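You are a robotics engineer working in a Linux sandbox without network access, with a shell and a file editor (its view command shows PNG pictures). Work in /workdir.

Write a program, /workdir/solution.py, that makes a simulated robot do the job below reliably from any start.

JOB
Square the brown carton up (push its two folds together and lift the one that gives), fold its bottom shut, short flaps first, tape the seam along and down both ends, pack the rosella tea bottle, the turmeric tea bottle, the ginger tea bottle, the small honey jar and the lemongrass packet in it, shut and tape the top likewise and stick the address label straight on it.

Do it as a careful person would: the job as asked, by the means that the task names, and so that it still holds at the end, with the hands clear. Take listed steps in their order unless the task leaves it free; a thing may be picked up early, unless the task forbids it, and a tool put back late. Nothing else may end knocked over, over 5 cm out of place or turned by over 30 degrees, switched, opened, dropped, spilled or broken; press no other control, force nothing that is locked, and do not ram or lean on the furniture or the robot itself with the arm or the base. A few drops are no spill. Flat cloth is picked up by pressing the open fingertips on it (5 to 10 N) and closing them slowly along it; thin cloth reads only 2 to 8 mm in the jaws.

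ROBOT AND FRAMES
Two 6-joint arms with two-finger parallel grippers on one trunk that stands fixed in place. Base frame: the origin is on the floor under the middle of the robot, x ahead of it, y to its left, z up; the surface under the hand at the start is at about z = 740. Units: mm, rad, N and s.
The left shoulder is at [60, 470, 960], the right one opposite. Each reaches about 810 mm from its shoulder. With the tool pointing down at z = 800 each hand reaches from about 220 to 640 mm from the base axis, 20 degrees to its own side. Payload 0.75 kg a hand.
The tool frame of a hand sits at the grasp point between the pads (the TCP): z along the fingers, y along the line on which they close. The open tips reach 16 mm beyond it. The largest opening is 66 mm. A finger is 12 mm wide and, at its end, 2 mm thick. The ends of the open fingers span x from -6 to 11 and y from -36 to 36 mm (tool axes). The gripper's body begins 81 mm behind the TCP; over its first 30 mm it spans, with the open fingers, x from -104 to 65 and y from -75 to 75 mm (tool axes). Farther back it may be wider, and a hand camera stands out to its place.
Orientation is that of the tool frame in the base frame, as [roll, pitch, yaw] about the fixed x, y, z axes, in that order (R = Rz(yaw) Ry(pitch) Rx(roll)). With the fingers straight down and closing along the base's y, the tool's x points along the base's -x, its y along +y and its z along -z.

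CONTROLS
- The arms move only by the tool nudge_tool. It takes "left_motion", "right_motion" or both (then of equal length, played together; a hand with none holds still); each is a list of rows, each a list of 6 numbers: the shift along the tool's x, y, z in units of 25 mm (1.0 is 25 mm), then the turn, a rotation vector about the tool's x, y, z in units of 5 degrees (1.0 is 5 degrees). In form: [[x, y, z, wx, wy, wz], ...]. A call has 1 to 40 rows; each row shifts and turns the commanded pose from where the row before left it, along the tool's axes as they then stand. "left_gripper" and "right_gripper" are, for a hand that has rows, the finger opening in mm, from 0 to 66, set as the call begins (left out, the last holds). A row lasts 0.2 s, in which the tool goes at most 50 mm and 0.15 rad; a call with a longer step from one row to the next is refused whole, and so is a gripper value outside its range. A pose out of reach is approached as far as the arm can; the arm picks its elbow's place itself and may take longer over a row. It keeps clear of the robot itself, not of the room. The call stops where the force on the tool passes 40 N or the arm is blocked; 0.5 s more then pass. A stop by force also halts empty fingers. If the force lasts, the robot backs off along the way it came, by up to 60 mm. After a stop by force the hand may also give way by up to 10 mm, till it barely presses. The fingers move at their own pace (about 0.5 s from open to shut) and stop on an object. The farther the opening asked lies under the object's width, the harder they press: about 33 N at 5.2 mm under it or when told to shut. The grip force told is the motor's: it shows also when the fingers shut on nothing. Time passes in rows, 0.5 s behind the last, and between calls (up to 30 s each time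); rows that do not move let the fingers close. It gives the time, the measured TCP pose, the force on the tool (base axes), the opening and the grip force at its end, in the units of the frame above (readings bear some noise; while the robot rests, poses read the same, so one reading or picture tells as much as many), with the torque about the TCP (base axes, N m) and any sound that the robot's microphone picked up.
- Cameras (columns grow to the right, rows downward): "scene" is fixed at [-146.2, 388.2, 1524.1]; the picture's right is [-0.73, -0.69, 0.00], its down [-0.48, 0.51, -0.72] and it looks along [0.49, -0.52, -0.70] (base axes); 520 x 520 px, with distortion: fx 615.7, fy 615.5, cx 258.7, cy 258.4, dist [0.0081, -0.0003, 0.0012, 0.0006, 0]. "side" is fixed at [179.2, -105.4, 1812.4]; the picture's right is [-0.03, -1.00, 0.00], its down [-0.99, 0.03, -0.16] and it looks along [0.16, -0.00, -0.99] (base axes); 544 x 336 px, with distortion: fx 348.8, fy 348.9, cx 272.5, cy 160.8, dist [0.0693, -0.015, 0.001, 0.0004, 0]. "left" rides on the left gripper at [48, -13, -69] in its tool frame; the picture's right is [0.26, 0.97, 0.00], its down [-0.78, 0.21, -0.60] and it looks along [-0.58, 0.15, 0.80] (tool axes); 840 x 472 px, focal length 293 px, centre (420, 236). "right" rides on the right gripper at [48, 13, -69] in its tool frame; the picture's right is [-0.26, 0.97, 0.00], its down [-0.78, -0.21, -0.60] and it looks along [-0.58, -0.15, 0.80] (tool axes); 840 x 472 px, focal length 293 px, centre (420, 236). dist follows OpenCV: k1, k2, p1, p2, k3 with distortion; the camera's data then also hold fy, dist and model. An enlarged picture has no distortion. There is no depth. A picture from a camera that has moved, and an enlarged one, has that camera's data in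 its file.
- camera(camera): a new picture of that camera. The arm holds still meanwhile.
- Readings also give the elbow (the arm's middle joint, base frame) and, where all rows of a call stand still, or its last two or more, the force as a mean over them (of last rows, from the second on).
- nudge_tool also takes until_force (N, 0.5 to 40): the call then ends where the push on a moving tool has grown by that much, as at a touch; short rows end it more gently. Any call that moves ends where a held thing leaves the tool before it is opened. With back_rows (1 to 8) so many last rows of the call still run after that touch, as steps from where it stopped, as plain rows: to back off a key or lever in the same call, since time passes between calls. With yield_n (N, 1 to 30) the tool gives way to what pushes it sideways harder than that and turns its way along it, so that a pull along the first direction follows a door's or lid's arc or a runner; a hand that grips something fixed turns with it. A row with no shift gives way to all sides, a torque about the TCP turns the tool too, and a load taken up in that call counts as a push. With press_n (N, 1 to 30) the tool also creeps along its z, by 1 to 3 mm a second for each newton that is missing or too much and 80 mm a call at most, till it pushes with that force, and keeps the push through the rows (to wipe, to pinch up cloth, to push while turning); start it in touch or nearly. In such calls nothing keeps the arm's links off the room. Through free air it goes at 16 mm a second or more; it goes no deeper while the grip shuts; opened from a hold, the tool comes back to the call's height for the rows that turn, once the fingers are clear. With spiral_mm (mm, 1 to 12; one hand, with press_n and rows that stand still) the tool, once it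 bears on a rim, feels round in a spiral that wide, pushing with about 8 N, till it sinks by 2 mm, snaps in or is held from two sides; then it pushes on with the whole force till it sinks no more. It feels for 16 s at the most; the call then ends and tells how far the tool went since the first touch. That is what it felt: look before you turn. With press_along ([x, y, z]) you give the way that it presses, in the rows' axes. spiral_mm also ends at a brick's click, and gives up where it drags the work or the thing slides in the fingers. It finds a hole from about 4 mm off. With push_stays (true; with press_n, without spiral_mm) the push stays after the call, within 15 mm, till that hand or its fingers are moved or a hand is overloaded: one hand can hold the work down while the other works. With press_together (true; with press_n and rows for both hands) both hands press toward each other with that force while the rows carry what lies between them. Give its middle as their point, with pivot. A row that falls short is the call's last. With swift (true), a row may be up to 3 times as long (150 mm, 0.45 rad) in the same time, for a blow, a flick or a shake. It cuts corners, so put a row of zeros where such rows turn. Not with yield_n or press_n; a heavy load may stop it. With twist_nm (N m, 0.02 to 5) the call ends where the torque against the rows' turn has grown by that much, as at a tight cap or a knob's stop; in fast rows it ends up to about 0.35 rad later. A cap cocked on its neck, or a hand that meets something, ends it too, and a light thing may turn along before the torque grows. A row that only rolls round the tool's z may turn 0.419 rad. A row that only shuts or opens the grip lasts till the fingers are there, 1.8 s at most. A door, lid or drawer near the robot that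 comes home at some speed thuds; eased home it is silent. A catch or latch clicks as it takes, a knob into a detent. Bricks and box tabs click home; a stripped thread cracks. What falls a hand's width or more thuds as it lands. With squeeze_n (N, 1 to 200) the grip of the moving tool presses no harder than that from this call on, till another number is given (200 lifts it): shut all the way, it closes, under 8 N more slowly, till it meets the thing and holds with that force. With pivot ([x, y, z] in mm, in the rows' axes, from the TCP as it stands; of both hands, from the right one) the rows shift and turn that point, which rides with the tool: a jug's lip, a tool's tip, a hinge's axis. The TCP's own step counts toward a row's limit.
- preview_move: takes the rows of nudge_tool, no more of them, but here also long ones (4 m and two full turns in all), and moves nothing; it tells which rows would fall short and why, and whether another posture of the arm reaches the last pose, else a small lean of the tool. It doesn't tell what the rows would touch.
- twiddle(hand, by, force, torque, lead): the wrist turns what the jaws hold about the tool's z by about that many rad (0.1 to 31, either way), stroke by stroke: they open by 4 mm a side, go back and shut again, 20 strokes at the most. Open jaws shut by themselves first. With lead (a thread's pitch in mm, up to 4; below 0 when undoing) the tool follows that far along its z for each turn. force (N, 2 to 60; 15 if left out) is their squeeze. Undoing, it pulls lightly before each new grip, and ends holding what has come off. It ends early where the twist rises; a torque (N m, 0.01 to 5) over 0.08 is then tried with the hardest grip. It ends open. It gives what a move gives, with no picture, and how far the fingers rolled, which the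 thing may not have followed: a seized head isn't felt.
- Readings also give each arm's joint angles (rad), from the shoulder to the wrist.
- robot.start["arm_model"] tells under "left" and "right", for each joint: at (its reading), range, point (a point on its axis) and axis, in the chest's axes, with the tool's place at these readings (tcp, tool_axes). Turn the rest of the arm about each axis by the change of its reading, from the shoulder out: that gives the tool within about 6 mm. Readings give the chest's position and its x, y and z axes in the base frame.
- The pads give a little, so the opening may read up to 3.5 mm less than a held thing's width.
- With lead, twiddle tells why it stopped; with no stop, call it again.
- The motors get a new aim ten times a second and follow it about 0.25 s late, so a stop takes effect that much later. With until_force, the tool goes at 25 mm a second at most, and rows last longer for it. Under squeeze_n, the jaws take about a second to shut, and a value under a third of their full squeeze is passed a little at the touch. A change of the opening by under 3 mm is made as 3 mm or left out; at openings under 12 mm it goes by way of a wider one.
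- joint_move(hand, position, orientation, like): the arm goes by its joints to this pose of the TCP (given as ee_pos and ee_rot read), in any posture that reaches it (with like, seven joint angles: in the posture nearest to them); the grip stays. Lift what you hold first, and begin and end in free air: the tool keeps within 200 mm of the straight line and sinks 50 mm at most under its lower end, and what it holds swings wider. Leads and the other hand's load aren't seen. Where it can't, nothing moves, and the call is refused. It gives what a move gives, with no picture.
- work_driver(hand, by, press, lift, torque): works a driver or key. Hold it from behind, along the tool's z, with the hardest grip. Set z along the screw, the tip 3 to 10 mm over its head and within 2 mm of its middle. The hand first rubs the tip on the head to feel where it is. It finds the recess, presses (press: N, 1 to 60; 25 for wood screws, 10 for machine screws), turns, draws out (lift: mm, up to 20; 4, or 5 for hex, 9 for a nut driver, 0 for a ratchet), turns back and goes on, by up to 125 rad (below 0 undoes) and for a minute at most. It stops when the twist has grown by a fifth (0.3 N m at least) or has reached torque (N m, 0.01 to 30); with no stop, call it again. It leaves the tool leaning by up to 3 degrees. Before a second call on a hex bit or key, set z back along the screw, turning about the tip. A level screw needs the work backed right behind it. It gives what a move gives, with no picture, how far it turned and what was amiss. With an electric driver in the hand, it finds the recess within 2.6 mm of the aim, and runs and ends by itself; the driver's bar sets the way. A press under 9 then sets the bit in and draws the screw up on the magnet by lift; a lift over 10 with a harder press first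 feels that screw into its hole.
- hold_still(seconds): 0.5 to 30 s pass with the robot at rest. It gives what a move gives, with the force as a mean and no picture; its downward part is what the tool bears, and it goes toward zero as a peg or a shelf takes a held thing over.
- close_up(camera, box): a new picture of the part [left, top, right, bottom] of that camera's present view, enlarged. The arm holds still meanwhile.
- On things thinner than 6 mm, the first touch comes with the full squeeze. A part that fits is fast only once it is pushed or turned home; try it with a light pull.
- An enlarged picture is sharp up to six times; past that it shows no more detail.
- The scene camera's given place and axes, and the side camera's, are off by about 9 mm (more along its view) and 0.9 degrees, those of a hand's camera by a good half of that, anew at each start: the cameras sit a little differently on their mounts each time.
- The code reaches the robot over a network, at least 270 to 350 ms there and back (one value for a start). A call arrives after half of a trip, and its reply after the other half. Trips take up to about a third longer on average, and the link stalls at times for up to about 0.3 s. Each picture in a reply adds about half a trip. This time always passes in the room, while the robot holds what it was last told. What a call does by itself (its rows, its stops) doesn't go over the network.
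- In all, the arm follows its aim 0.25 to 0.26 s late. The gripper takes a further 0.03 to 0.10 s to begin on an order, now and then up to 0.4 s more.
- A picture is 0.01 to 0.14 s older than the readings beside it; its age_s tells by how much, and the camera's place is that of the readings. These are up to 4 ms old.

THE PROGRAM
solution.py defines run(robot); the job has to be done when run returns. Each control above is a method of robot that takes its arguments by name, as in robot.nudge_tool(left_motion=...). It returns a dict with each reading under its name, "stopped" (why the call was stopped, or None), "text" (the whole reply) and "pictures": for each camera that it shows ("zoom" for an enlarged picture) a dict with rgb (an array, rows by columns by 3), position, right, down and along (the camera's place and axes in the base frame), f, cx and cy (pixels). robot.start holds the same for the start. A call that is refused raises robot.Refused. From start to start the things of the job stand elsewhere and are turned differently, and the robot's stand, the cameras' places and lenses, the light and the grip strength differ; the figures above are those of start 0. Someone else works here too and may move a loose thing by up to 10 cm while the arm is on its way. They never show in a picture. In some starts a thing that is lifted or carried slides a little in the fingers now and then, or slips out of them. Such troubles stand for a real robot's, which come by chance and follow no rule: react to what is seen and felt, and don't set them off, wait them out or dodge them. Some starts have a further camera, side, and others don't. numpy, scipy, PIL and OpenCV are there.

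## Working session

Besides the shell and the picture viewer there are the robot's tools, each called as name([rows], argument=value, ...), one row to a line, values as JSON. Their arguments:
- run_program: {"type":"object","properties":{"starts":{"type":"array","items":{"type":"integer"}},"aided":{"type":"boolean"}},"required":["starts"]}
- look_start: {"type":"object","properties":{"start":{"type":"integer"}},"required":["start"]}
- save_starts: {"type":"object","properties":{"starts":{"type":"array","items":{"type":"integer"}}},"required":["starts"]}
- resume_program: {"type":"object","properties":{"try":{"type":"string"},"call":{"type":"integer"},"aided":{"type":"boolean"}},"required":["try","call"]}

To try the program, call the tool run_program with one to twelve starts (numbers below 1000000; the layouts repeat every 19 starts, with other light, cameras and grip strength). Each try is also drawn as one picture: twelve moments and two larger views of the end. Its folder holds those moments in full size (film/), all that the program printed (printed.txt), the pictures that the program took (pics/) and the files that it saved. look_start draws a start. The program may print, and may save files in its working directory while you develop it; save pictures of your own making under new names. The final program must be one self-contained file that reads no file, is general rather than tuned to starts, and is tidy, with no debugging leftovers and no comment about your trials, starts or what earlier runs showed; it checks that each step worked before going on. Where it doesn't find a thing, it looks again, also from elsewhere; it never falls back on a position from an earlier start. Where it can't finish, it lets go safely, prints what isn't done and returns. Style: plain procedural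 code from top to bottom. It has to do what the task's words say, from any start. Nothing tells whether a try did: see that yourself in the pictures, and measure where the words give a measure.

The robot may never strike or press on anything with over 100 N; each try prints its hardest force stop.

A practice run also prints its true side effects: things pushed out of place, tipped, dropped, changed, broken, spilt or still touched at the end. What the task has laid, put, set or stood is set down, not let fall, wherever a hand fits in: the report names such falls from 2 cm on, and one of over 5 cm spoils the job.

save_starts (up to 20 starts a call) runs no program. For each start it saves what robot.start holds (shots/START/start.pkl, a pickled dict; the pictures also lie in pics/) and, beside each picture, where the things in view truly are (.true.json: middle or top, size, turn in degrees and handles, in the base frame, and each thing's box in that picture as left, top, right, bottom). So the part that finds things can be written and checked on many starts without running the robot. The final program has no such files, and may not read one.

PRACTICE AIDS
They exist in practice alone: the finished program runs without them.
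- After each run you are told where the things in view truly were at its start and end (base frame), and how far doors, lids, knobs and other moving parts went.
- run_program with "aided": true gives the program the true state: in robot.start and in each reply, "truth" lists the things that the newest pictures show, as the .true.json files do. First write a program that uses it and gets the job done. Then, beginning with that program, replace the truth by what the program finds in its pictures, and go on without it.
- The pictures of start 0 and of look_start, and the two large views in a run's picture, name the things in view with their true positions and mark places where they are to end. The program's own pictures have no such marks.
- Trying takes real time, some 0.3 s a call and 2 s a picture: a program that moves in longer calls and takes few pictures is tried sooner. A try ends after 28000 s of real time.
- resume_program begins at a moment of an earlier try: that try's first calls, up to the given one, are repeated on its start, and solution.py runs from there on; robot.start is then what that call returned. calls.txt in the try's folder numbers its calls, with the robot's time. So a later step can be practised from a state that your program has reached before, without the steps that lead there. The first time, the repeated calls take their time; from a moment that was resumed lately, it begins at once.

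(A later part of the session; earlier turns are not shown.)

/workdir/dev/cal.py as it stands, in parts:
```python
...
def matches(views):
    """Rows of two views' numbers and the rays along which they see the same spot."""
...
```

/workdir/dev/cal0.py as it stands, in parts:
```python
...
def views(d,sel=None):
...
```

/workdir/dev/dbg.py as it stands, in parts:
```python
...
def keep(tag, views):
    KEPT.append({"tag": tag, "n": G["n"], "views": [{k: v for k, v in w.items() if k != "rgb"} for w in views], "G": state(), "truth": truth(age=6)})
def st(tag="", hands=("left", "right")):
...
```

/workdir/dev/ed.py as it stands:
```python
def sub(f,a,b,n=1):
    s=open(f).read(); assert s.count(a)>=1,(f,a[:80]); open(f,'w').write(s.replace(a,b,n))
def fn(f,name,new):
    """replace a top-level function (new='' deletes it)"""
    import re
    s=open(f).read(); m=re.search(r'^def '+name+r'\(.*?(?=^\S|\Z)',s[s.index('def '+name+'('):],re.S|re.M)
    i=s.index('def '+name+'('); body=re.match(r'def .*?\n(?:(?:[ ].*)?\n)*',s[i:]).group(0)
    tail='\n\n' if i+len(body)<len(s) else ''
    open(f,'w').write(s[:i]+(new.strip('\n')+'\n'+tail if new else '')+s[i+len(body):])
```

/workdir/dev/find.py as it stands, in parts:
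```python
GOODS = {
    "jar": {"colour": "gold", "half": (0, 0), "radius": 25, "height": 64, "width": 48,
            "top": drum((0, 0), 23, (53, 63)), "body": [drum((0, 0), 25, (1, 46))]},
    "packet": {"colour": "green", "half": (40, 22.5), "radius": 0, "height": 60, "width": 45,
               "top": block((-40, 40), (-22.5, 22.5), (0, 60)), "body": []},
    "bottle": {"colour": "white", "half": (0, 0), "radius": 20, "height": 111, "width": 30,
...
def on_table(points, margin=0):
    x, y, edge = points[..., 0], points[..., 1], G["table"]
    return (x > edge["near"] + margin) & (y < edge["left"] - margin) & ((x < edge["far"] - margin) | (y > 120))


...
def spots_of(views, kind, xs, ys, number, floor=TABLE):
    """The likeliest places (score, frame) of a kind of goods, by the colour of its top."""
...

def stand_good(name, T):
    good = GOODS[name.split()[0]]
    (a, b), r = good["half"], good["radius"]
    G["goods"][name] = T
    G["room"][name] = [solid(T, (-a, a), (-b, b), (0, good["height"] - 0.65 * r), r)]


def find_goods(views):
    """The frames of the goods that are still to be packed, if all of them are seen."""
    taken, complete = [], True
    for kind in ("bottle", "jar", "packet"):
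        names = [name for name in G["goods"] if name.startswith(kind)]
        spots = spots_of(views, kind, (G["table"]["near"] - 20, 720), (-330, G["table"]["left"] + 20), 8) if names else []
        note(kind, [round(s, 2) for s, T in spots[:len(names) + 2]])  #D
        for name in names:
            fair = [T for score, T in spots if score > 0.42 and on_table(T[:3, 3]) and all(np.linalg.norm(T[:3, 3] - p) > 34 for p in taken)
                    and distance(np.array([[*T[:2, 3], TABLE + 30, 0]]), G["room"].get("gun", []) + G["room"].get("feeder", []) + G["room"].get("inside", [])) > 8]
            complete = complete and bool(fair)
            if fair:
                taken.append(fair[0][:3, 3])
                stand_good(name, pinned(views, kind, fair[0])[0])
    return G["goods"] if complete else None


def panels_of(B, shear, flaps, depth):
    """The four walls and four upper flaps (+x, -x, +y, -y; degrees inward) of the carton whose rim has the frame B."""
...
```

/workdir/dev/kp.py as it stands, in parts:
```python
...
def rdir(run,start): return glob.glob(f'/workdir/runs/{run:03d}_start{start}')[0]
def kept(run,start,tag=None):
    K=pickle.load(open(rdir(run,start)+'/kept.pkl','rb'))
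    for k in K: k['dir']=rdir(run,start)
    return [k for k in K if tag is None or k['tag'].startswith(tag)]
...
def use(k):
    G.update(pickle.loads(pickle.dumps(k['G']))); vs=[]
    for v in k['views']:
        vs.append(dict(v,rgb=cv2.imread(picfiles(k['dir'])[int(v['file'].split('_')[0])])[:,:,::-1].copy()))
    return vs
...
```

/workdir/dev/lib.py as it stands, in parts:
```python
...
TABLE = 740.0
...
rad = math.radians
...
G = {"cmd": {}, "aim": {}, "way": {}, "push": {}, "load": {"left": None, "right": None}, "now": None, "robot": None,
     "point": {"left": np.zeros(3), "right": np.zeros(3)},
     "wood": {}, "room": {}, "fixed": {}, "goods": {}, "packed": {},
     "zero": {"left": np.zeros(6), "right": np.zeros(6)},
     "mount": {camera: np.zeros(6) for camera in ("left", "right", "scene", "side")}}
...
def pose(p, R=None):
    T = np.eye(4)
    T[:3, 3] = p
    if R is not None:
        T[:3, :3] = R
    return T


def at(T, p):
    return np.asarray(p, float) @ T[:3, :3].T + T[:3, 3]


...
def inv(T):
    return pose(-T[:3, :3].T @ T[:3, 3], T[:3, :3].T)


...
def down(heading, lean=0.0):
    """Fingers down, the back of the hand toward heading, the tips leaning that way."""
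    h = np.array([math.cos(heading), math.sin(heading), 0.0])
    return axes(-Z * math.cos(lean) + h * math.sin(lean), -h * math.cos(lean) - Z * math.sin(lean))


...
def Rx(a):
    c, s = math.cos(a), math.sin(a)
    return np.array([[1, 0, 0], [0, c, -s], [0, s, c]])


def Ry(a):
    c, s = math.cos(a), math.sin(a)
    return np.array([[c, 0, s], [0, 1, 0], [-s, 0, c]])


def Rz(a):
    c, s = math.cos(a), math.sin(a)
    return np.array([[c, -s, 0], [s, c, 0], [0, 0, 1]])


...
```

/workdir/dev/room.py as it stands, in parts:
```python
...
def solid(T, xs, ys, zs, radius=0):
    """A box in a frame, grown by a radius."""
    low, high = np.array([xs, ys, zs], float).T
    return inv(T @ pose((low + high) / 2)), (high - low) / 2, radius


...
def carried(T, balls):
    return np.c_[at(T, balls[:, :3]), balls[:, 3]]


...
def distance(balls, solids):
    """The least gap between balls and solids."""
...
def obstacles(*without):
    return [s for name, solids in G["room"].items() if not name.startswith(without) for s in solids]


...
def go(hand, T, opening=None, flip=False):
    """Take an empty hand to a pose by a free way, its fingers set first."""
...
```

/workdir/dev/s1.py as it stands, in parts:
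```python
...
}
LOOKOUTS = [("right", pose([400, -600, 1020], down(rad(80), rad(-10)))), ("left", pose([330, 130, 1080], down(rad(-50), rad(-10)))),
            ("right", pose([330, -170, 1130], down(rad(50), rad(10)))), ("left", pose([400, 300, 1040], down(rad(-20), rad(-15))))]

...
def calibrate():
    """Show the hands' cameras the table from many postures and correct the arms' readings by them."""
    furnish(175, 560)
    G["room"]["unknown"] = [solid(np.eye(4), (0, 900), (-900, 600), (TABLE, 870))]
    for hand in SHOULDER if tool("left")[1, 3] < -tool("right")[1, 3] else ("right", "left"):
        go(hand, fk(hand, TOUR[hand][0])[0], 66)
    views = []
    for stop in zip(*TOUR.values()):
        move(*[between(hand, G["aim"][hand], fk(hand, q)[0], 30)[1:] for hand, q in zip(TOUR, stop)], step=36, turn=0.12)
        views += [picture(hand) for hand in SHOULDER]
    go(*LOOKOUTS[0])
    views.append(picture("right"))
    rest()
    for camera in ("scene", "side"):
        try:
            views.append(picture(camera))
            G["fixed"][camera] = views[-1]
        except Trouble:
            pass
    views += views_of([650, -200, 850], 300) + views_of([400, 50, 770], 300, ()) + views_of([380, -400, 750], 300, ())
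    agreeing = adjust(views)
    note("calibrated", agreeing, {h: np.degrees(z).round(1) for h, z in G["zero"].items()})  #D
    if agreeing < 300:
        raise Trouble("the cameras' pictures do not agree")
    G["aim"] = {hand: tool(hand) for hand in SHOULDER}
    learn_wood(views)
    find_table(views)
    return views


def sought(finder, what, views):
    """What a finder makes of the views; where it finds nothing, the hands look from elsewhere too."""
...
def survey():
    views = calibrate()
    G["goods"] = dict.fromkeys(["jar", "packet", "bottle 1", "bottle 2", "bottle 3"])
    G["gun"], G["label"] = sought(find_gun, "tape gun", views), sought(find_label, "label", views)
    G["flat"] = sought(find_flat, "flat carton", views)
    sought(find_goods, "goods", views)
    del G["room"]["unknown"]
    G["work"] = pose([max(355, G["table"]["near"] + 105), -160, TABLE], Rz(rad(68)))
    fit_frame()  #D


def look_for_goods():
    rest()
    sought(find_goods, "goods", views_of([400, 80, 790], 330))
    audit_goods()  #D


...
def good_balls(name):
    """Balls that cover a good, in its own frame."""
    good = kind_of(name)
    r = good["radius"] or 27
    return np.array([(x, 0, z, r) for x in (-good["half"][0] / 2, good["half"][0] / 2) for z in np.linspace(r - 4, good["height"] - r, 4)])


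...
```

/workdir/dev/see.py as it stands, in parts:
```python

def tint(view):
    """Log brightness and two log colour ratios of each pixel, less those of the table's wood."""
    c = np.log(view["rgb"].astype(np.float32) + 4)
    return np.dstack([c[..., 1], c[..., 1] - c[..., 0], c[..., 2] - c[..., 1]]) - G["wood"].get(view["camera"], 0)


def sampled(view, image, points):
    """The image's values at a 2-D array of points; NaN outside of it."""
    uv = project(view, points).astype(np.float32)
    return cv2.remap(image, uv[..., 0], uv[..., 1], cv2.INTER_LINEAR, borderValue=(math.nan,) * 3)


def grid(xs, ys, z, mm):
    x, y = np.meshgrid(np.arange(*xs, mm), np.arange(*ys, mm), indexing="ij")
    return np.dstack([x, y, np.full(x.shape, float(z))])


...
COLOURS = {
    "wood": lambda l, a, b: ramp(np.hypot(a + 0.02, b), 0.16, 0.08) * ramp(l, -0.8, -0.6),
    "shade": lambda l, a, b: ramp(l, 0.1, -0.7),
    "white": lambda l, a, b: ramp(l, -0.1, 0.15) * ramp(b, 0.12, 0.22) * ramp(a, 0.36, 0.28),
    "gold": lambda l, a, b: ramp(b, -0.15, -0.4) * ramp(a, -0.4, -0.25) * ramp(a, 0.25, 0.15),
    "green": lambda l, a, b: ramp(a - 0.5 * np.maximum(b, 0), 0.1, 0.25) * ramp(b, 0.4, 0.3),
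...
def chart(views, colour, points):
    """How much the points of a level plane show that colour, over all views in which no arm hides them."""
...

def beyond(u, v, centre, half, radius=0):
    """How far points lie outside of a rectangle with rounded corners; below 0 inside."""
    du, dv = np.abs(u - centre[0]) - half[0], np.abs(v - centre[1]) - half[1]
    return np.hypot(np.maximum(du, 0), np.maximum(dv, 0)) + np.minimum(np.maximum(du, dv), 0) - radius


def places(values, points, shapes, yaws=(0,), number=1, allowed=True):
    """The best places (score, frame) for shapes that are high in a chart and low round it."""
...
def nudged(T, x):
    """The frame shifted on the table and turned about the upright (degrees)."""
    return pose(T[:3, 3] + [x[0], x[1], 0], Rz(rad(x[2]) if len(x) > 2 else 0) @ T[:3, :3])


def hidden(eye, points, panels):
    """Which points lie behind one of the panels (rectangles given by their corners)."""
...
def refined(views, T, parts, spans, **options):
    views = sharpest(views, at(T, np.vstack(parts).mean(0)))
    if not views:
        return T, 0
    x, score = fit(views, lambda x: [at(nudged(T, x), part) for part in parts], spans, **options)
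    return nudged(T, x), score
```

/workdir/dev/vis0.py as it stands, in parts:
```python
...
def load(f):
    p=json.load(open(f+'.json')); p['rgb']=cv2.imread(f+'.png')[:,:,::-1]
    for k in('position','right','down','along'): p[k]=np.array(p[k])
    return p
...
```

```bash
cd /workdir/dev; cat > /tmp/e.py <<'EOF'
from ed import *
sub('see.py','def beyond(','''def filled(views, points, panels=()):
    """How likely points lie in a thing, which is so where no view shows the table's wood behind them."""
    full = np.ones(points.shape[:2], np.float32)
    for view in views:
        wood = COLOURS["wood"](*np.nan_to_num(sampled(view, tint(view), points), nan=9).transpose(2, 0, 1))
        full *= 1 - 0.75 * wood * ~hidden(view["T"][:3, 3], points.reshape(-1, 3), panels).reshape(full.shape)
    return full


def beyond(''')
fn('see.py','tint','''
def tint(view):
    """Log brightness and two log colour ratios of each pixel, less those of the table's wood."""
    if "tint" not in view:
        c = np.log(view["rgb"].astype(np.float32) + 4)
        view["tint"] = np.dstack([c[..., 1], c[..., 1] - c[..., 0], c[..., 2] - c[..., 1]])
    return view["tint"] - G["wood"].get(view["camera"], 0)
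''')
sub('dbg.py','if k != "rgb"}','if k not in ("rgb", "tint")}')
fn('find.py','pinned','''
def attitudes(kind):
    """The frames over its place on the table in which a good can rest: upright, tipped over once, and twice."""
    good = GOODS[kind]
    (a, b), h = np.add(good["half"], good["radius"]), good["height"] / 2
    return [np.eye(4), pose([-h, 0, a], Ry(math.pi / 2)), pose([0, h, b], Rx(math.pi / 2))][:2 + (kind == "packet")]


def attitude_of(T):
    return int(np.abs(T[2, [2, 0, 1]]).argmax())


def middle_of(kind, T):
    return at(T, [0, 0, GOODS[kind]["height"] / 2])


def carton_panels():
    return panels_of(**G["carton"]) if "carton" in G else []


def pinned(views, kind, T, span=4, whole=False):
    """A good's frame refined by its outline, or that of its top alone, and how well that agrees with the views."""
    good, M = GOODS[kind], pose(middle_of(kind, T))
    parts = [at(inv(M) @ T, part) for part in [good["top"]] + good["body"] * (whole or attitude_of(T) > 0)]
    spans = (span + 5, span + 5, span + 3) if kind == "packet" or attitude_of(T) else (span, span)
    N, edges = refined(views, M, parts, spans, panels=lambda x: carton_panels() * whole)
    return N @ inv(M) @ T, edges
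''')
EOF
python3 /tmp/e.py; cat > /tmp/v.py <<'EOF'
exec(open('/workdir/dev/kp.py').read())
def guesses(views, kind, xs, ys, number, fallen):
    good=GOODS[kind]; out=[T for s,T in spots_of(views,kind,xs,ys,number)]
    body=np.vstack([good['top'],*good['body']])
    for k,A in enumerate(attitudes(kind)[:1+2*fallen]):
        if k==0 and kind=='bottle': continue
        size=at(A,body).max(0)
        points=grid(xs,ys,TABLE+(size[2]/2 if k and kind!='packet' else size[2]-7),2)
        free=on_table(points)&(gaps(points)>10)
        shape=((0,0),(0,0),size[0]) if k==0 and good['radius'] else ((0,0),size[:2]-4,4)
        for s,T in places(filled(views,points,carton_panels()),points,[shape],np.radians(np.arange(0,180,6)) if shape[2]==4 else (0,),number,free):
            out+=[T@pose([0,0,0],Rz(t))@A for t in (0,math.pi)[:1+(k>0 and kind!='packet')]]
    return out
def gaps(points):
    d=np.full(points.shape[:2],999.)
    for F,h,r in obstacles('table','board','stand','unknown','flat','label','carton',*GOODS):
        d=np.minimum(d,(np.abs(at(F,points))-h)[...,:2].max(-1)-r)
    return d
def judge(views,kind,T):
    good=GOODS[kind]
    T,e=pinned(views,kind,T,4,True)
    top=good['top']; top=top.mean(0)+0.7*(top-top.mean(0))
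    allp=np.vstack([p.mean(0)+k*(p-p.mean(0)) for p in [good['top'],*good['body']] for k in (.4,.8)])
    return T,e,chart(views,good['colour'],at(T,top)[None]).mean(),filled(views,at(T,allp)[None],carton_panels()).mean()
import sys
for s,idx in [(7,-5),(7,-1),(5,-5),(5,-1),(6,-5),(6,-1),(13,2),(12,5)]:
    k=kept(80,s,'goods')[idx]; v=use(k); t0=time.time()
    print('==',s,idx,len(v))
    for kind in GOODS:
        n=sum(x.startswith(kind) for x in G['goods'])
        if not n: continue
        res=[]
        for T in guesses(v,kind,(G["table"]["near"] - 20, 720), (-330, G["table"]["left"] + 20),n+1,True):
            T,e,c,f=judge(v,kind,T); m=middle_of(kind,T)
            d,tl=min((np.linalg.norm(t['centre']-m),t['tilt']) for nm,t in k['truth'].items() if nm.endswith(kind))
            res.append((e+.5*c+.5*f,f"a{attitude_of(T)} e{e*100:.0f} c{c*100:.0f} f{f*100:.0f} d{d:.0f}"))
        print(' ',kind,' | '.join(r[1] for r in sorted(res)[::-1][:n+4]))
    print(round(time.time()-t0,1))
EOF
python3 /tmp/v.py
```

```text
== 7 -5 4Traceback (most recent call last):
  File "/tmp/e.py", line 1, in <module>
    from ed import *
ModuleNotFoundError: No module named 'ed'
Traceback (most recent call last):
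  File "/tmp/v.py", line 33, in <module>
    for T in guesses(v,kind,(G["table"]["near"] - 20, 720), (-330, G["table"]["left"] + 20),n+1,True):
             ~~~~~~~^^^^^^^^^^^^^^^^^^^^^^^^^^^^^^^^^^^^^^^^^^^^^^^^^^^^^^^^^^^^^^^^^^^^^^^^^^^^^^^^^
  File "/tmp/v.py", line 5, in guesses
    for k,A in enumerate(attitudes(kind)[:1+2*fallen]):
                         ^^^^^^^^^
NameError: name 'attitudes' is not defined
```

```bash
cd /workdir/dev; python3 - < /tmp/e.py && python3 /tmp/v.py
```

```text
== 7 -5 4
  jar a0 e44 c75 f81 d80 | a0 e61 c13 f96 d1 | a0 e46 c24 f97 d6 | a1 e49 c0 f100 d201 | a1 e48 c0 f100 d215
  packet a0 e73 c92 f100 d1 | a0 e72 c92 f100 d1 | a2 e49 c65 f76 d11 | a0 e40 c69 f77 d21 | a2 e41 c60 f73 d17
  bottle a0 e67 c91 f88 d1 | a0 e68 c78 f96 d1 | a0 e64 c87 f92 d1 | a1 e44 c47 f90 d87 | a1 e47 c13 f78 d63 | a1 e43 c0 f91 d63 | a1 e41 c0 f92 d108
4.6
== 7 -1 8
  jar a0 e64 c52 f95 d1 | a0 e64 c52 f95 d1 | a0 e41 c44 f68 d88 | a1 e44 c0 f100 d202 | a1 e42 c0 f99 d204
  packet a0 e72 c94 f100 d0 | a0 e72 c94 f100 d0 | a1 e44 c89 f88 d14 | a2 e48 c77 f76 d11 | a0 e38 c60 f75 d22
  bottle a0 e68 c90 f94 d1 | a0 e67 c92 f89 d1 | a0 e67 c90 f85 d1 | a1 e33 c18 f63 d126 | a1 e37 c1 f69 d99 | a1 e30 c0 f75 d458 | a1 e29 c0 f75 d457
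7.9
== 5 -5 4
  jar a0 e48 c53 f80 d9 | a0 e48 c48 f72 d135 | a1 e42 c0 f98 d137 | a1 e43 c7 f86 d133 | a0 e43 c5 f68 d155
  packet a0 e71 c98 f100 d0 | a0 e71 c97 f100 d0 | a2 e52 c83 f91 d10 | a0 e40 c61 f72 d24 | a0 e49 c0 f81 d126
  bottle a0 e69 c86 f98 d1 | a0 e72 c89 f90 d1 | a0 e71 c88 f88 d2 | a0 e19 c83 f93 d379 | a1 e32 c4 f80 d154 | a1 e23 c0 f87 d171 | a1 e28 c1 f77 d147
4.4
== 5 -1 8
  jar a1 e55 c84 f95 d2 | a1 e55 c49 f92 d1 | a0 e47 c50 f78 d10 | a0 e44 c61 f73 d145 | a0 e46 c0 f100 d138
  packet a0 e66 c90 f100 d0 | a0 e66 c90 f100 d0 | a1 e48 c85 f84 d14 | a2 e47 c77 f76 d11 | a0 e36 c54 f52 d23
  bottle a0 e69 c90 f95 d1 | a0 e72 c88 f86 d1 | a0 e71 c86 f84 d1 | a0 e19 c82 f88 d372 | a1 e39 c16 f84 d54 | a1 e36 c3 f88 d131 | a1 e42 c2 f52 d131
7.9
== 6 -5 4
  jar a1 e66 c64 f98 d1 | a1 e61 c42 f94 d0 | a1 e41 c14 f95 d82 | a0 e44 c30 f66 d15 | a0 e38 c37 f69 d86
  packet a0 e60 c62 f100 d1 | a0 e60 c62 f100 d1 | a1 e46 c66 f100 d12 | a2 e48 c35 f84 d11 | a0 e35 c36 f80 d23
  bottle a0 e67 c95 f99 d1 | a0 e63 c90 f95 d1 | a0 e67 c89 f88 d1 | a0 e51 c45 f69 d85 | a1 e40 c0 f76 d122 | a1 e28 c0 f97 d268 | a1 e33 c0 f87 d479
5.1
== 6 -1 8
  jar a1 e64 c75 f94 d1 | a1 e60 c35 f88 d1 | a0 e46 c0 f100 d82 | a1 e40 c0 f100 d79 | a1 e39 c0 f99 d79
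  packet a0 e63 c73 f98 d1 | a0 e63 c73 f98 d1 | a1 e46 c76 f100 d14 | a2 e45 c38 f75 d12 | a0 e38 c46 f75 d20
  bottle a0 e67 c95 f97 d1 | a0 e65 c95 f93 d1 | a0 e68 c94 f82 d1 | a0 e19 c90 f87 d349 | a1 e45 c0 f82 d103 | a1 e42 c0 f80 d98 | a1 e35 c2 f79 d132
8.6
== 13 2 5
  jar a0 e64 c98 f99 d2 | a0 e64 c96 f99 d3 | a1 e46 c70 f82 d10 | a0 e40 c52 f81 d161 | a0 e40 c48 f80 d160
  packet a0 e68 c56 f100 d1 | a0 e68 c55 f100 d1 | a2 e42 c36 f79 d13 | a2 e31 c33 f72 d23 | a1 e39 c0 f70 d217
  bottle a0 e68 c91 f100 d2 | a0 e70 c82 f94 d2 | a0 e65 c89 f97 d1 | a1 e47 c55 f69 d38 | a0 e37 c58 f67 d92 | a1 e41 c0 f77 d114 | a1 e38 c0 f55 d128
4.9
== 12 5 6
  jar a0 e64 c61 f93 d0 | a0 e63 c60 f93 d0 | a0 e44 c68 f69 d310 | a0 e43 c65 f69 d306 | a1 e45 c47 f78 d10
  packet a0 e71 c83 f100 d1 | a0 e71 c83 f100 d1 | a1 e47 c86 f91 d11 | a2 e47 c50 f83 d10 | a0 e45 c44 f63 d34
  bottle a0 e69 c85 f95 d1 | a0 e67 c86 f97 d1 | a0 e63 c90 f92 d1 | a1 e46 c30 f66 d96 | a0 e23 c69 f48 d169 | a1 e36 c2 f87 d103 | a1 e34 c0 f89 d344
6.6
```

```bash
cd /workdir/dev; python3 - <<'EOF'
from ed import *
fn('find.py','stand_good','''
def good_solid(name, T):
    good = GOODS[name.split()[0]]
    (a, b), r = good["half"], good["radius"]
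    return solid(T, (-a, a), (-b, b), (0.65 * r * attitude_of(T), good["height"] - 0.65 * r), r)


def stand_good(name, T):
    G["goods"][name], G["room"][name] = T, [good_solid(name, T)]


def in_the_open(points):
    """Which points lie over the table, and neither in the carton nor at the gun or the feeder."""
    free = on_table(points, -10)
    for frame, half, radius in [s for name in ("gun", "feeder", "inside") for s in G["room"].get(name, [])]:
        free = free & ((np.abs(at(frame, points)) - half)[..., :2].max(-1) > radius + 8)
    return free


def guesses(views, kind, number, fallen):
    """Frames in which a kind of goods may rest on the table, by its colour and by its footprint."""
    good, xs, ys = GOODS[kind], (G["table"]["near"] - 20, 720), (-400, G["table"]["left"] + 20)
    found = [T for _, T in spots_of(views, kind, xs, ys, 8) if in_the_open(T[:3, 3])][:number]
    for k, A in list(enumerate(attitudes(kind)))[kind == "bottle":1 + 2 * fallen]:
        size, rolls = at(A, np.vstack([good["top"], *good["body"]])).max(0), k > 0 and kind != "packet"
        points = grid(xs, ys, TABLE + (size[2] / 2 if rolls else size[2] - 7), 2.5)
        r, yaws = (size[0], [0]) if kind == "jar" and k == 0 else (4, np.radians(np.arange(0, 180, 6)))
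        for _, T in places(filled(views, points, carton_panels()), points, [((0, 0), size[:2] - r, r)], yaws, number, in_the_open(points)):
            found += [nudged(T, [0, 0, turn]) @ A for turn in (0, 180)[:1 + rolls]]
    return found


def judged(views, kind, T):
    """How well a good in about this frame agrees with the views in all, and by its outline; and its frame."""
    good = GOODS[kind]
    T, edges = pinned(views, kind, T, whole=True)
    cores = [at(T, part.mean(0) + share * (part - part.mean(0))) for part in [good["top"], *good["body"]] for share in (0.7, 0.4)]
    colour, full = chart(views, good["colour"], cores[0][None]).mean(), filled(views, np.vstack(cores)[None], carton_panels()).mean()
    return edges + (colour + full) / 4, edges, T
''')
fn('find.py','find_goods','''
def find_goods(views):
    """The frames of the goods that are still to be packed, if all of them are seen; to see a fallen one takes many views."""
    missing, many, found = list(G["goods"]), len(views) > 5, []
    for kind in GOODS:
        number = sum(name.startswith(kind) for name in missing)
        if number:
            found += [(*judged(views, kind, T), kind) for T in guesses(views, kind, number + 1, many and "work" in G)]
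    for score, edges, T, kind in sorted(found, key=lambda f: -f[0]):
        name = next((name for name in missing if name.startswith(kind)), None)
        others = [s for other in G["goods"] if other not in missing for s in G["room"][other]]
        if name and score > 0.87 and edges > 0.56 - 0.06 * many and distance(carried(T, good_balls(name)), others) > -10:
            missing.remove(name)
            stand_good(name, T if attitude_of(T) else pinned(views, kind, T, 2)[0])
            note("  ", name, attitude_of(T), round(score, 2), round(edges, 2)) if edges < 0.6 or attitude_of(T) else 0  #D
    note("   missing", missing, len(views)) if missing else 0  #D
    return None if missing else G["goods"]
''')
sub('s1.py','''LOOKOUTS = [("right", pose([400, -600, 1020], down(rad(80), rad(-10)))), ("left", pose([330, 130, 1080], down(rad(-50), rad(-10)))),
            ("right", pose([330, -170, 1130], down(rad(50), rad(10)))), ("left", pose([400, 300, 1040], down(rad(-20), rad(-15))))]''','''LOOKOUTS = [("left", pose([330, 130, 1080], down(rad(-50), rad(-10)))), ("right", pose([330, -170, 1130], down(rad(50), rad(10)))),
            ("left", pose([400, 300, 1040], down(rad(-20), rad(-15)))), ("right", pose([400, -600, 1020], down(rad(80), rad(-10))))]''')
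sub('s1.py','go(*LOOKOUTS[0])','go(*LOOKOUTS[-1])')
EOF
cat > tg.py <<'EOF'
#!/usr/bin/env python3
"""tg.py run start...: find_goods on the kept views"""
exec(open('/workdir/dev/kp.py').read())
_n=[]
def note(*a): _n.append(' '.join(str(round(float(x),2)) if isinstance(x,(float,np.floating)) else str(x) for x in a).strip())
for s in map(int,sys.argv[2:]):
    out=[]; t0=time.time(); K=kept(int(sys.argv[1]),s,'goods')
    for i,k in enumerate(K):
        v=use(k); _n.clear(); r=find_goods(v)
        if r is None: out.append(f"[{i}: {_n[-1]}]"); continue
        d=max(min([np.linalg.norm((t['centre']-middle_of(n.split()[0],T))[:2]) for nm,t in k['truth'].items() if nm.endswith(n.split()[0])]+[99]) for n,T in r.items())
        out.append(f"{d:.1f}"+(f"({';'.join(_n)})" if _n else ''))
    print(s,f"{(time.time()-t0)/len(K):.1f}s",*out,flush=True)
EOF
chmod +x tg.py; (./tg.py 80 1 4 5 6 7 > /tmp/g1.txt 2>&1 &); ./tg.py 80 9 10 11 12 13 15 18; sleep 30; cat /tmp/g1.txt
```

```text
9 3.0s 7.0 1.0 1.0 1.4 1.2 1.1 1.2 1.1 1.0 1.2 1.2
10 8.5s 13.3(jar 0 1.01 0.6;bottle 3 0 0.97 0.58) 1.2 1.2 0.8(jar 0 1.01 0.6)
11 4.3s 7.2 0.7(bottle 3 0 0.98 0.56) 0.6(bottle 3 0 0.98 0.56) 2.0 [4: missing ['bottle 3'] 4] [5: missing ['bottle 3'] 5] 1.1(bottle 3 0 1.03 0.59) 0.8 1.0 [9: missing ['bottle 3'] 4] [10: missing ['bottle 3'] 4] [11: missing ['bottle 3'] 5] 1.0(bottle 3 0 1.03 0.59) [13: missing ['bottle 3'] 4] [14: missing ['bottle 3'] 4] [15: missing ['bottle 3'] 4] 0.7 0.8 0.6
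12 3.4s 1.4 1.9 1.4 3.3 2.3 1.2 1.1 1.4 1.2 1.3 1.3 1.2 1.2 1.5 1.2 1.1 0.6 1.9
13 11.5s 8.9 2.6 2.6 2.1
15 37.9s 4.1
18 19.6s 4.2(packet 0 1.03 0.55;jar 0 1.01 0.55;bottle 3 0 0.96 0.57) [1: missing ['jar', 'packet', 'bottle 3'] 4]
1 2.2s 4.5 1.5 1.5 [3: missing ['bottle 3'] 4] [4: missing ['bottle 3'] 4] [5: missing ['bottle 3'] 5] [6: missing ['bottle 3'] 6] [7: missing ['bottle 3'] 4] [8: missing ['bottle 3'] 4] [9: missing ['bottle 3'] 4] [10: missing ['bottle 3'] 4] [11: missing ['bottle 3'] 4] [12: missing ['bottle 3'] 4] 0.7 0.8 1.1 1.3 0.3
4 5.6s 5.5(bottle 2 0 1.03 0.59;jar 0 1.03 0.57) [1: missing ['jar'] 4] [2: missing ['jar'] 4] [3: missing ['jar'] 4] [4: missing ['jar'] 4] 1.7(jar 0 1.06 0.56;bottle 3 0 1.04 0.58) [6: missing ['jar'] 4] [7: missing ['jar'] 4] [8: missing ['jar'] 4] [9: missing ['jar'] 4] 1.7(jar 0 1.06 0.56;bottle 3 0 1.04 0.6) [11: missing ['jar'] 4]
5 11.4s 6.4(jar 0 0.98 0.58) [1: missing ['jar'] 4] [2: missing ['jar'] 5] 1.9(jar 1 0.98 0.55) 1.9(jar 1 0.98 0.55) 1.6(jar 1 1.0 0.55)
6 7.1s 4.6 0.8 0.8 0.6 0.9 0.9 0.8 0.6 0.6 0.6 0.6 [11: missing ['jar'] 4] [12: missing ['jar'] 5] 1.3(jar 1 1.08 0.66) 1.4(jar 1 1.05 0.64) 1.1(jar 1 1.06 0.64)
```

```bash
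cd /workdir/dev; python3 - <<'EOF'
from ed import *
sub('find.py','many and "work" in G','many')
sub('s1.py','''    sought(find_goods, "goods", views)
''','''    look_for_goods()
''')
EOF
cat > /tmp/v.py <<'EOF'
exec(open('/workdir/dev/kp.py').read())
for s,idx,kind in [(11,4,'bottle'),(11,9,'bottle'),(11,13,'bottle'),(18,1,'jar'),(18,1,'packet'),(18,1,'bottle'),(1,3,'bottle'),(1,6,'bottle'),(1,8,'bottle'),(4,1,'jar'),(4,7,'jar'),(5,2,'jar')]:
    k=kept(80,s,'goods')[idx]; v=use(k)
    n=sum(x.startswith(kind) for x in G['goods']); res=[]
    for T in guesses(v,kind,n+1,False):
        sc,e,T=judged(v,kind,T); m=middle_of(kind,T)
        d=min([np.linalg.norm(t['centre']-m) for nm,t in k['truth'].items() if nm.endswith(kind)]+[999])
        res.append((sc,f"{sc:.2f} e{e*100:.0f} top{pinned(v,kind,T)[1]*100:.0f} d{d:.0f} {m[:2].round()}"))
    print(s,idx,len(v),kind,' | '.join(r[1] for r in sorted(res)[::-1]), G['table']['left'])
EOF
python3 /tmp/v.py
```

```text
11 4 4 bottle 1.15 e68 top70 d1 [540. 177.] | 1.13 e65 top76 d1 [383. 263.] | 0.95 e54 top44 d1 [304. 208.] | 0.77 e40 top28 d130 [351.  87.] 395.0
11 9 4 bottle 1.15 e67 top69 d1 [540. 177.] | 1.14 e66 top77 d1 [383. 263.] | 0.94 e54 top44 d1 [304. 208.] | 0.67 e25 top25 d395 [ 671. -196.] 395.0
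11 13 4 bottle 1.14 e66 top70 d1 [540. 177.] | 1.13 e65 top73 d1 [383. 263.] | 0.96 e55 top46 d1 [304. 208.] | 0.64 e24 top24 d394 [ 675. -193.] 395.0
18 1 4 jar 0.97 e49 top50 d7 [548. 158.] | 0.97 e49 top51 d9 [549. 159.] | 0.75 e39 top43 d281 [277.  69.] | 0.58 e38 top47 d280 [278. 232.] 410.0
18 1 4 packet 1.05 e56 top59 d3 [426. 119.] | 0.69 e34 top35 d21 [407. 120.] | 0.51 e33 top38 d169 [266.  63.] | 0.47 e34 top33 d201 [286. 260.] 410.0
18 1 4 bottle 1.09 e64 top67 d6 [278. 255.] | 1.08 e63 top66 d5 [271.  66.] | 0.98 e53 top52 d5 [341. 191.] | 0.49 e0 top3 d451 [ 234. -388.] 410.0
1 3 4 bottle 1.16 e69 top64 d1 [372. 210.] | 1.08 e64 top64 d1 [414. 279.] | 0.86 e43 top45 d2 [323. 417.] | 0.48 e20 top25 d695 [ 725. -389.] 475.0
1 6 6 bottle 1.16 e69 top70 d1 [373. 210.] | 1.09 e65 top68 d1 [414. 279.] | 0.85 e43 top44 d2 [323. 417.] | 0.57 e26 top33 d452 [725. -72.] 475.0
1 8 4 bottle 1.15 e69 top63 d1 [372. 210.] | 1.08 e64 top64 d1 [414. 279.] | 0.86 e44 top44 d2 [323. 417.] | 0.49 e20 top24 d694 [ 724. -389.] 475.0
4 1 4 jar 1.05 e55 top61 d1 [389. 120.] | 1.05 e55 top61 d2 [389. 120.] | 0.75 e39 top42 d181 [328. -52.] | 0.69 e45 top52 d209 [245. -33.] 405.0
4 7 4 jar 1.05 e56 top61 d1 [390. 119.] | 1.05 e56 top61 d1 [390. 119.] | 0.76 e40 top39 d188 [335. -62.] | 0.56 e35 top47 d138 [252. 126.] 405.0
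5 2 5 jar 0.81 e48 top46 d9 [343.  62.] | 0.81 e49 top54 d135 [214.  22.] | 0.62 e44 top47 d156 [247. 178.] | 0.32 e13 top15 d238 [ 251. -163.] 400.0
```

```bash
cd /workdir/dev; grep -hE "^(frame|calibrated)" /workdir/runs/080_start{1,4,5,6,7,9,10,11,12,13,15,18}/log.txt | sed -E 's/array//g; s/np.float64//g; s/ +/ /g' | cut -c1-140; cat cal.py
```

```text
calibrated 20740 {'left': ([-0. , -0. , -0.2, 1.1, 0. , -1.5]), 'right': ([-0.1, 0.1, -0.3, -0.8, 1.8, 1.2])}
frame -0.4 [-1.1 -3.2] resid 0.29 {'near': 265, 'left': 475, 'far': 750} gun (([ 0.1, -0.8]), -0.0)
calibrated 21132 {'left': ([ 1.5, -0.2, -0.4, -3.5, 1.2, -2.6]), 'right': ([ 0.3, -0.5, -0.1, -1.1, 2.4, 1.6])}
frame -0.5 [-3.8 -1.3] resid 2.14 {'near': 185, 'left': 405, 'far': 665} gun (([-4.6, 2.2]), 0.1)
calibrated 17792 {'left': ([-0.5, 0.6, -0.4, 0.8, 2.6, 1.3]), 'right': ([0.1, 0.2, 0.2, 0. , 1. , 2.2])}
frame 0.1 [-5.8 -0.6] resid 0.67 {'near': 190, 'left': 400, 'far': 600} gun (([ 1.2, -2.7]), -0.0)
calibrated 17556 {'left': ([-0.2, 0.1, -0.3, -0.8, 0.8, 1.9]), 'right': ([-0.3, 0.1, -0.3, 1.7, -1.4, -0.3])}
frame 0.4 [2. 3.4] resid 0.52 {'near': 190, 'left': 455, 'far': 660} gun (([0.2, 0.5]), -0.2)
calibrated 16931 {'left': ([ 1.7, 0.2, -0.1, -2.4, -3.5, -4.8]), 'right': ([-0.7, -0.1, -0.2, -0.6, 1.4, 1.3])}
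frame -0.9 [ 7.3 -5.7] resid 1.24 {'near': 270, 'left': 475, 'far': 765} gun (([-0.3, 0.1]), 0.1)
calibrated 16050 {'left': ([ 0.1, -0.2, 0.1, -1.5, -0.5, 0.2]), 'right': ([ 1.4, -0. , -0.3, -2.7, -1.8, -0. ])}
frame 0.4 [4.7 3.2] resid 0.79 {'near': 220, 'left': 410, 'far': 660} gun (([-0.8, 0.6]), -0.5)
calibrated 11376 {'left': ([ 2.7, 0.9, -1. , -4.5, -3. , 1.8]), 'right': ([-1.4, 0.2, -0.2, 0.3, 2.3, -2. ])}
frame -1.5 [ 5.4 -8.3] resid 0.61 {'near': 270, 'left': 395, 'far': 745} gun (([-2.4, 0.8]), -0.5)
calibrated 10748 {'left': ([-0.4, 0.2, 0. , 2.3, -2.5, -4.7]), 'right': ([-1.3, 0.1, -0. , 2.2, -0. , -0.9])}
frame -0.6 [ 5.3 -2.7] resid 0.49 {'near': 225, 'left': 395, 'far': 665} gun (([-1.5, -2.5]), -0.6)
calibrated 19228 {'left': ([ 0. , -0. , 0. , -0.2, -0.4, 1.1]), 'right': ([-0.9, -0.1, -0.4, 2.5, 0.7, 1.7])}
frame 0.1 [ 1. -0.2] resid 1.05 {'near': 220, 'left': 475, 'far': 715} gun (([ 0.9, -1.8]), -0.4)
calibrated 10653 {'left': ([ 0.4, 0. , -0.4, -0.4, -2.2, 6.2]), 'right': ([ 1.8, 0.2, -0.5, -6.7, -0.4, -2.5])}
frame -0.4 [ 7.9 -2.4] resid 1.13 {'near': 275, 'left': 405, 'far': 750} gun (([-0. , 0.3]), -0.1)
calibrated 28195 {'left': ([-0.4, 0. , -0.1, 1.7, -1.1, 0.6]), 'right': ([-0.2, 0.4, -0.2, -0.2, -0.5, 0.5])}
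frame -0.0 [ 3.7 -1.3] resid 0.74 {'near': 195, 'left': 475, 'far': 593} gun (([ 1.2, -1.2]), -0.1)
calibrated 14270 {'left': ([-1. , 0.1, -0.9, 0.2, 3.7, -3.5]), 'right': ([ 2.1, -0.3, -0.7, -3.6, -1.2, 5.9])}
frame 0.8 [1.9 2.8] resid 6.74 {'near': 220, 'left': 410, 'far': 725} gun (([-3.9, -0.8]), 0.3)


def features(view):
    grey = cv2.cvtColor(view["rgb"], cv2.COLOR_RGB2GRAY)
    lit = (cv2.GaussianBlur(grey, (0, 0), 4) > 70).astype(np.uint8)
    points, d = cv2.SIFT_create(1500, contrastThreshold=0.02, enable_precise_upscale=True).detectAndCompute(grey, lit)
    if len(points) < 2:
        return np.zeros((0, 3)), np.zeros((0, 128))
    return rays(view, [p.pt for p in points]), np.sqrt(d / (d.sum(1, keepdims=True) + 1e-6))


def matches(views):
    """Rows of two views' numbers and the rays along which they see the same spot."""
    found = [features(v) for v in views]
    out = []
    for i, (rays_a, a) in enumerate(found):
        for j, (rays_b, b) in enumerate(found[:i]):
            if len(a) and len(b) and np.linalg.norm(views[i]["T"][:3, 3] - views[j]["T"][:3, 3]) > 40:
                alike = a @ b.T
                n, k = np.arange(len(a)), alike.argmax(1)
                best, mutual = alike[n, k], alike.argmax(0)[k] == n
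                alike[n, k] = 0
                good = mutual & (1 - best < 0.64 * (1 - alike.max(1)))
                out.append(np.c_[np.tile([i, j], (good.sum(), 1)), rays_a[good], rays_b[k[good]]])
    return np.vstack(out)


def corrections(x):
    """Joint zeros and camera mounts for 36 unknowns, each in units of its likely size."""
    x = x.reshape(6, 6)
    zero = {h: x[i] * np.radians([1.0, 0.6, 0.6, 3, 3, 3]) for i, h in enumerate(SHOULDER)}
    size = {"left": 0.5, "right": 0.5, "scene": 1, "side": 1}
    return zero, {c: x[2 + i] * np.repeat([8, rad(0.8)], 3) * k for i, (c, k) in enumerate(size.items())}


def misses(views, pairs, x):
    """By what angle each pair of rays fails to meet, and whether they meet ahead of both cameras."""
    T = np.array([camera_pose(v, *corrections(x)) for v in views])
    A, B = T[pairs[:, 0].astype(int)], T[pairs[:, 1].astype(int)]
    a, b = np.einsum("nij,nj->ni", A[:, :3, :3], pairs[:, 2:5]), np.einsum("nij,nj->ni", B[:, :3, :3], pairs[:, 5:8])
    base = B[:, :3, 3] - A[:, :3, 3]
    na, nb, c = np.cross(base, a), np.cross(base, b), np.cross(a, b)
    depth = np.minimum((nb * c).sum(1), (na * c).sum(1)) / ((c * c).sum(1) + 1e-12)
    return (na * b).sum(1) / np.sqrt((na ** 2 + nb ** 2).sum(1)), depth > 150


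def adjust(views):
    """Find the joints' zeros and the cameras' mounts under which all views agree; returns how many rays agree."""
    x, pairs = np.zeros(36), matches(views)
    miss, ahead = misses(views, pairs, x)
    pairs = pairs[ahead & (np.abs(miss) < 0.15)]
    for scale in (0.05, 0.03, 0.02, 0.012, 0.008, 0.005, 0.003, 0.002, 0.002, 0.0015, 0.0015, 0.0015):
        miss, ahead = misses(views, pairs, x)
        weight = ahead / (1 + (miss / scale) ** 2) / scale / 2
        J = np.array([(misses(views, pairs, x + d)[0] - miss) / 1e-3 for d in np.eye(36) * 1e-3]).T * weight[:, None]
        x -= np.linalg.solve(J.T @ J + np.eye(36), J.T @ (weight * miss) + x)
    G["zero"], G["mount"] = corrections(x)
    for view in views:
        view["T"] = camera_pose(view, G["zero"], G["mount"])
    return int((np.abs(misses(views, pairs, x)[0]) < 0.003).sum())
```

```bash
cd /workdir/dev; cat > /tmp/v.py <<'EOF'
exec(open('/workdir/dev/kp.py').read())
def points_of(views,pairs):
    T=np.array([v['T'] for v in views]); A, B = T[pairs[:, 0].astype(int)], T[pairs[:, 1].astype(int)]
    a, b = np.einsum("nij,nj->ni", A[:, :3, :3], pairs[:, 2:5]), np.einsum("nij,nj->ni", B[:, :3, :3], pairs[:, 5:8])
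    base = B[:, :3, 3] - A[:, :3, 3]; na, nb, c = np.cross(base, a), np.cross(base, b), np.cross(a, b)
    return A[:,:3,3]+a*((nb*c).sum(1)/(c*c).sum(1))[:,None], (na * b).sum(1) / np.sqrt((na ** 2 + nb ** 2).sum(1)), np.linalg.norm(c,axis=1)
for s in map(int,sys.argv[1:]):
    k=kept(80,s,'tape gun')[0]; v=use(k)
    f=f'/tmp/pairs{s}.npy'
    if not os.path.exists(f): np.save(f,matches(v))
    pairs=np.load(f); P,m,c=points_of(v,pairs)
    ok=(np.abs(m)<0.003)&(c>0.3)&(np.abs(P[:,2]-740)<9)&on_table(P,20)&(P[:,1]>-750)
    q=at(inv(G['flat']) if 'flat' in G else inv(kept(80,s,'goods')[0]['G']['flat']),P); ok&=~((np.abs(q[:,0])<150)&(np.abs(q[:,1]+75)<195))
    Q=P[ok]; A=np.c_[np.ones(len(Q)),(Q[:,0]-400)/100,Q[:,1]/100]; w=np.ones(len(Q))
    for _ in range(8):
        co=np.linalg.lstsq(A*w[:,None],(Q[:,2]-740)*w,rcond=None)[0]; r=Q[:,2]-740-A@co; w=1/np.sqrt(1+(r/1)**2)
    L=at(inv(kept(80,s,'goods')[0]['G']['label']),P); lab=(np.abs(m)<0.003)&(c>0.3)&(np.abs(L)<[25,35,10]).all(1)
    t=[l.split()[1:3] for l in open(rdir(80,s)+'/log.txt') if l.startswith('touch')]
    print(s,len(Q),'plane',co.round(2),'mad',np.median(np.abs(r)).round(2),'label z',np.median(L[lab,2]).round(1),'miss',(np.median(np.abs(m[np.abs(m)<0.006]))*1e3).round(2),'touch',t,flush=True)
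EOF
(python3 /tmp/v.py 1 4 5 6 7 9 > /tmp/g1.txt 2>&1 &); python3 /tmp/v.py 10 11 12 13 15 18; sleep 25; cat /tmp/g1.txt
```

```text
10 1330 plane [ 0.63 -0.08 -0.19] mad 2.45 label z 0.6 miss 1.3 touch [['-3', '1.1'], ['3', '5.5']]
11 1260 plane [-1.11 -0.3  -0.2 ] mad 2.46 label z -0.5 miss 1.01 touch [['3', '1.7'], ['1', '5.2']]
12 1523 plane [ 0.71  0.13 -0.34] mad 2.87 label z 0.7 miss 0.79 touch [['1', '4.3'], ['3', '6.9']]
13 711 plane [1.59 0.27 0.17] mad 2.42 label z 3.2 miss 1.08 touch []
15 1056 plane [-0.3  -0.29  0.22] mad 2.93 label z -0.4 miss 0.69 touch [['-1', '2.7'], ['1', '4.4']]
18 1402 plane [ 4.24  0.52 -0.01] mad 2.48 label z 8.3 miss 0.91 touch [['5', '6.5'], ['5', '9.0']]
1 802 plane [ 0.27  0.32 -0.36] mad 2.6 label z 0.9 miss 0.73 touch [['-1', '2.8'], ['1', '5.8']]
4 1363 plane [ 3.69  0.28 -0.29] mad 2.58 label z 6.8 miss 0.78 touch []
5 1540 plane [-0.94 -0.72 -0.29] mad 2.87 label z -0.4 miss 0.87 touch []
6 723 plane [0.03 0.15 0.41] mad 2.53 label z 1.2 miss 0.86 touch [['1', '2.7'], ['3', '5.8']]
7 1802 plane [ 1.    0.15 -0.34] mad 2.56 label z 1.5 miss 0.92 touch [['1', '4.2'], ['3', '6.4']]
9 758 plane [0.86 0.5  0.02] mad 2.79 label z 2.7 miss 0.82 touch []
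```

```bash
cd /workdir/dev; cat > /tmp/v.py <<'EOF'
exec(open('/workdir/dev/kp.py').read())
def points_of(views,pairs):
    T=np.array([v['T'] for v in views]); A, B = T[pairs[:, 0].astype(int)], T[pairs[:, 1].astype(int)]
    a, b = np.einsum("nij,nj->ni", A[:, :3, :3], pairs[:, 2:5]), np.einsum("nij,nj->ni", B[:, :3, :3], pairs[:, 5:8])
    base = B[:, :3, 3] - A[:, :3, 3]; na, nb, c = np.cross(base, a), np.cross(base, b), np.cross(a, b)
    return A[:,:3,3]+a*((nb*c).sum(1)/(c*c).sum(1))[:,None], (na * b).sum(1) / np.sqrt((na ** 2 + nb ** 2).sum(1)), np.linalg.norm(c,axis=1)
def mode(z):
    m=0
    for w in (25,15,10,10): m=np.median(z[np.abs(z-m)<w])
    return round(float(m),1)
for s in map(int,sys.argv[1:]):
    k=kept(80,s,'tape gun')[0]; v=k['views']; G.update(kept(80,s,'goods')[0]['G'])
    pairs=np.load(f'/tmp/pairs{s}.npy'); P,m,c=points_of(v,pairs); z=P[:,2]-740
    cam=np.array([w['camera'] for w in v]); ca,cb=cam[pairs[:,0].astype(int)],cam[pairs[:,1].astype(int)]
    g=(np.abs(m)<0.003)&(c>0.3); ok=g&on_table(P,20)&(P[:,1]>-750)
    q=at(inv(G['flat']),P); onc=((np.abs(q[:,0])<150)&(np.abs(q[:,1]+75)<195))
    L=at(inv(G['label']),P); lab=g&(np.abs(L)<[25,35,25]).all(1)
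    tr={n:t['centre'][2] for n,t in k['truth'].items() if n.endswith(('address label','jar'))}
    print(s,'table',mode(z[ok&~onc]),'all',mode(z[ok]),'L',mode(z[ok&~onc&(ca=='left')&(cb=='left')]),'R',mode(z[ok&~onc&(ca=='right')&(cb=='right')]),'carton',mode(z[ok&onc]),'label',mode(L[lab,2]),tr, 'chest',pickle.load(open(rdir(80,s)+'/rec.pkl','rb'))[0]['reply'].get('chest position'))
EOF
python3 /tmp/v.py 1 4 5 6 7 9 10 11 12 13 15 18 2>&1 | sed 's/np.float64//g'
```

```text
1 table 0.6 all 4.3 L -0.0 R 1.4 carton 12.1 label 0.9 {'small honey jar': (772.0), 'address label': (815.0)} chest [0.2, 0.1, 959.8]
4 table 5.7 all 6.7 L 4.2 R 6.9 carton 15.7 label 7.0 {'small honey jar': (772.0), 'address label': (815.0)} chest [0.1, -0.0, 960.0]
5 table -1.1 all -0.7 L -2.2 R -1.6 carton 11.3 label -0.4 {'small honey jar': (772.0), 'address label': (815.0)} chest [-0.3, -0.1, 960.1]
6 table 0.2 all 3.2 L 0.7 R 1.9 carton 11.3 label 1.3 {'small honey jar': (772.0), 'address label': (815.0)} chest [-0.0, -0.1, 960.1]
7 table 1.8 all 2.1 L 0.6 R 2.4 carton 13.8 label 1.5 {'small honey jar': (772.0), 'address label': (815.0)} chest [0.1, -0.0, 959.9]
9 table 1.3 all 2.8 L 1.6 R 1.7 carton 12.2 label 2.8 {'small honey jar': (772.0), 'address label': (815.0)} chest [0.1, -0.0, 960.1]
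10 table 0.7 all 1.4 L 1.9 R 0.4 carton 11.0 label 0.6 {'small honey jar': (772.0), 'address label': (815.0)} chest [-0.0, -0.1, 960.1]
11 table -1.6 all -1.2 L -3.2 R -1.5 carton 11.1 label -0.5 {'small honey jar': (772.0), 'address label': (815.0)} chest [-0.1, 0.1, 960.0]
12 table 1.3 all 1.7 L 1.3 R 0.9 carton 13.8 label 0.7 {'small honey jar': (772.0), 'address label': (815.0)} chest [-0.1, -0.2, 960.1]
13 table 2.2 all 3.6 L 1.1 R 2.8 carton 11.0 label 3.3 {'small honey jar': (772.0), 'address label': (815.0)} chest [0.0, -0.2, 960.0]
15 table -0.5 all 2.8 L -1.1 R -0.3 carton 10.9 label -0.4 {'small honey jar': (772.0), 'address label': (815.0)} chest [0.2, -0.2, 959.9]
18 table 6.4 all 7.2 L 6.0 R 8.3 carton 15.8 label 8.7 {'small honey jar': (772.0), 'address label': (815.0)} chest [0.1, 0.1, 960.0]
```

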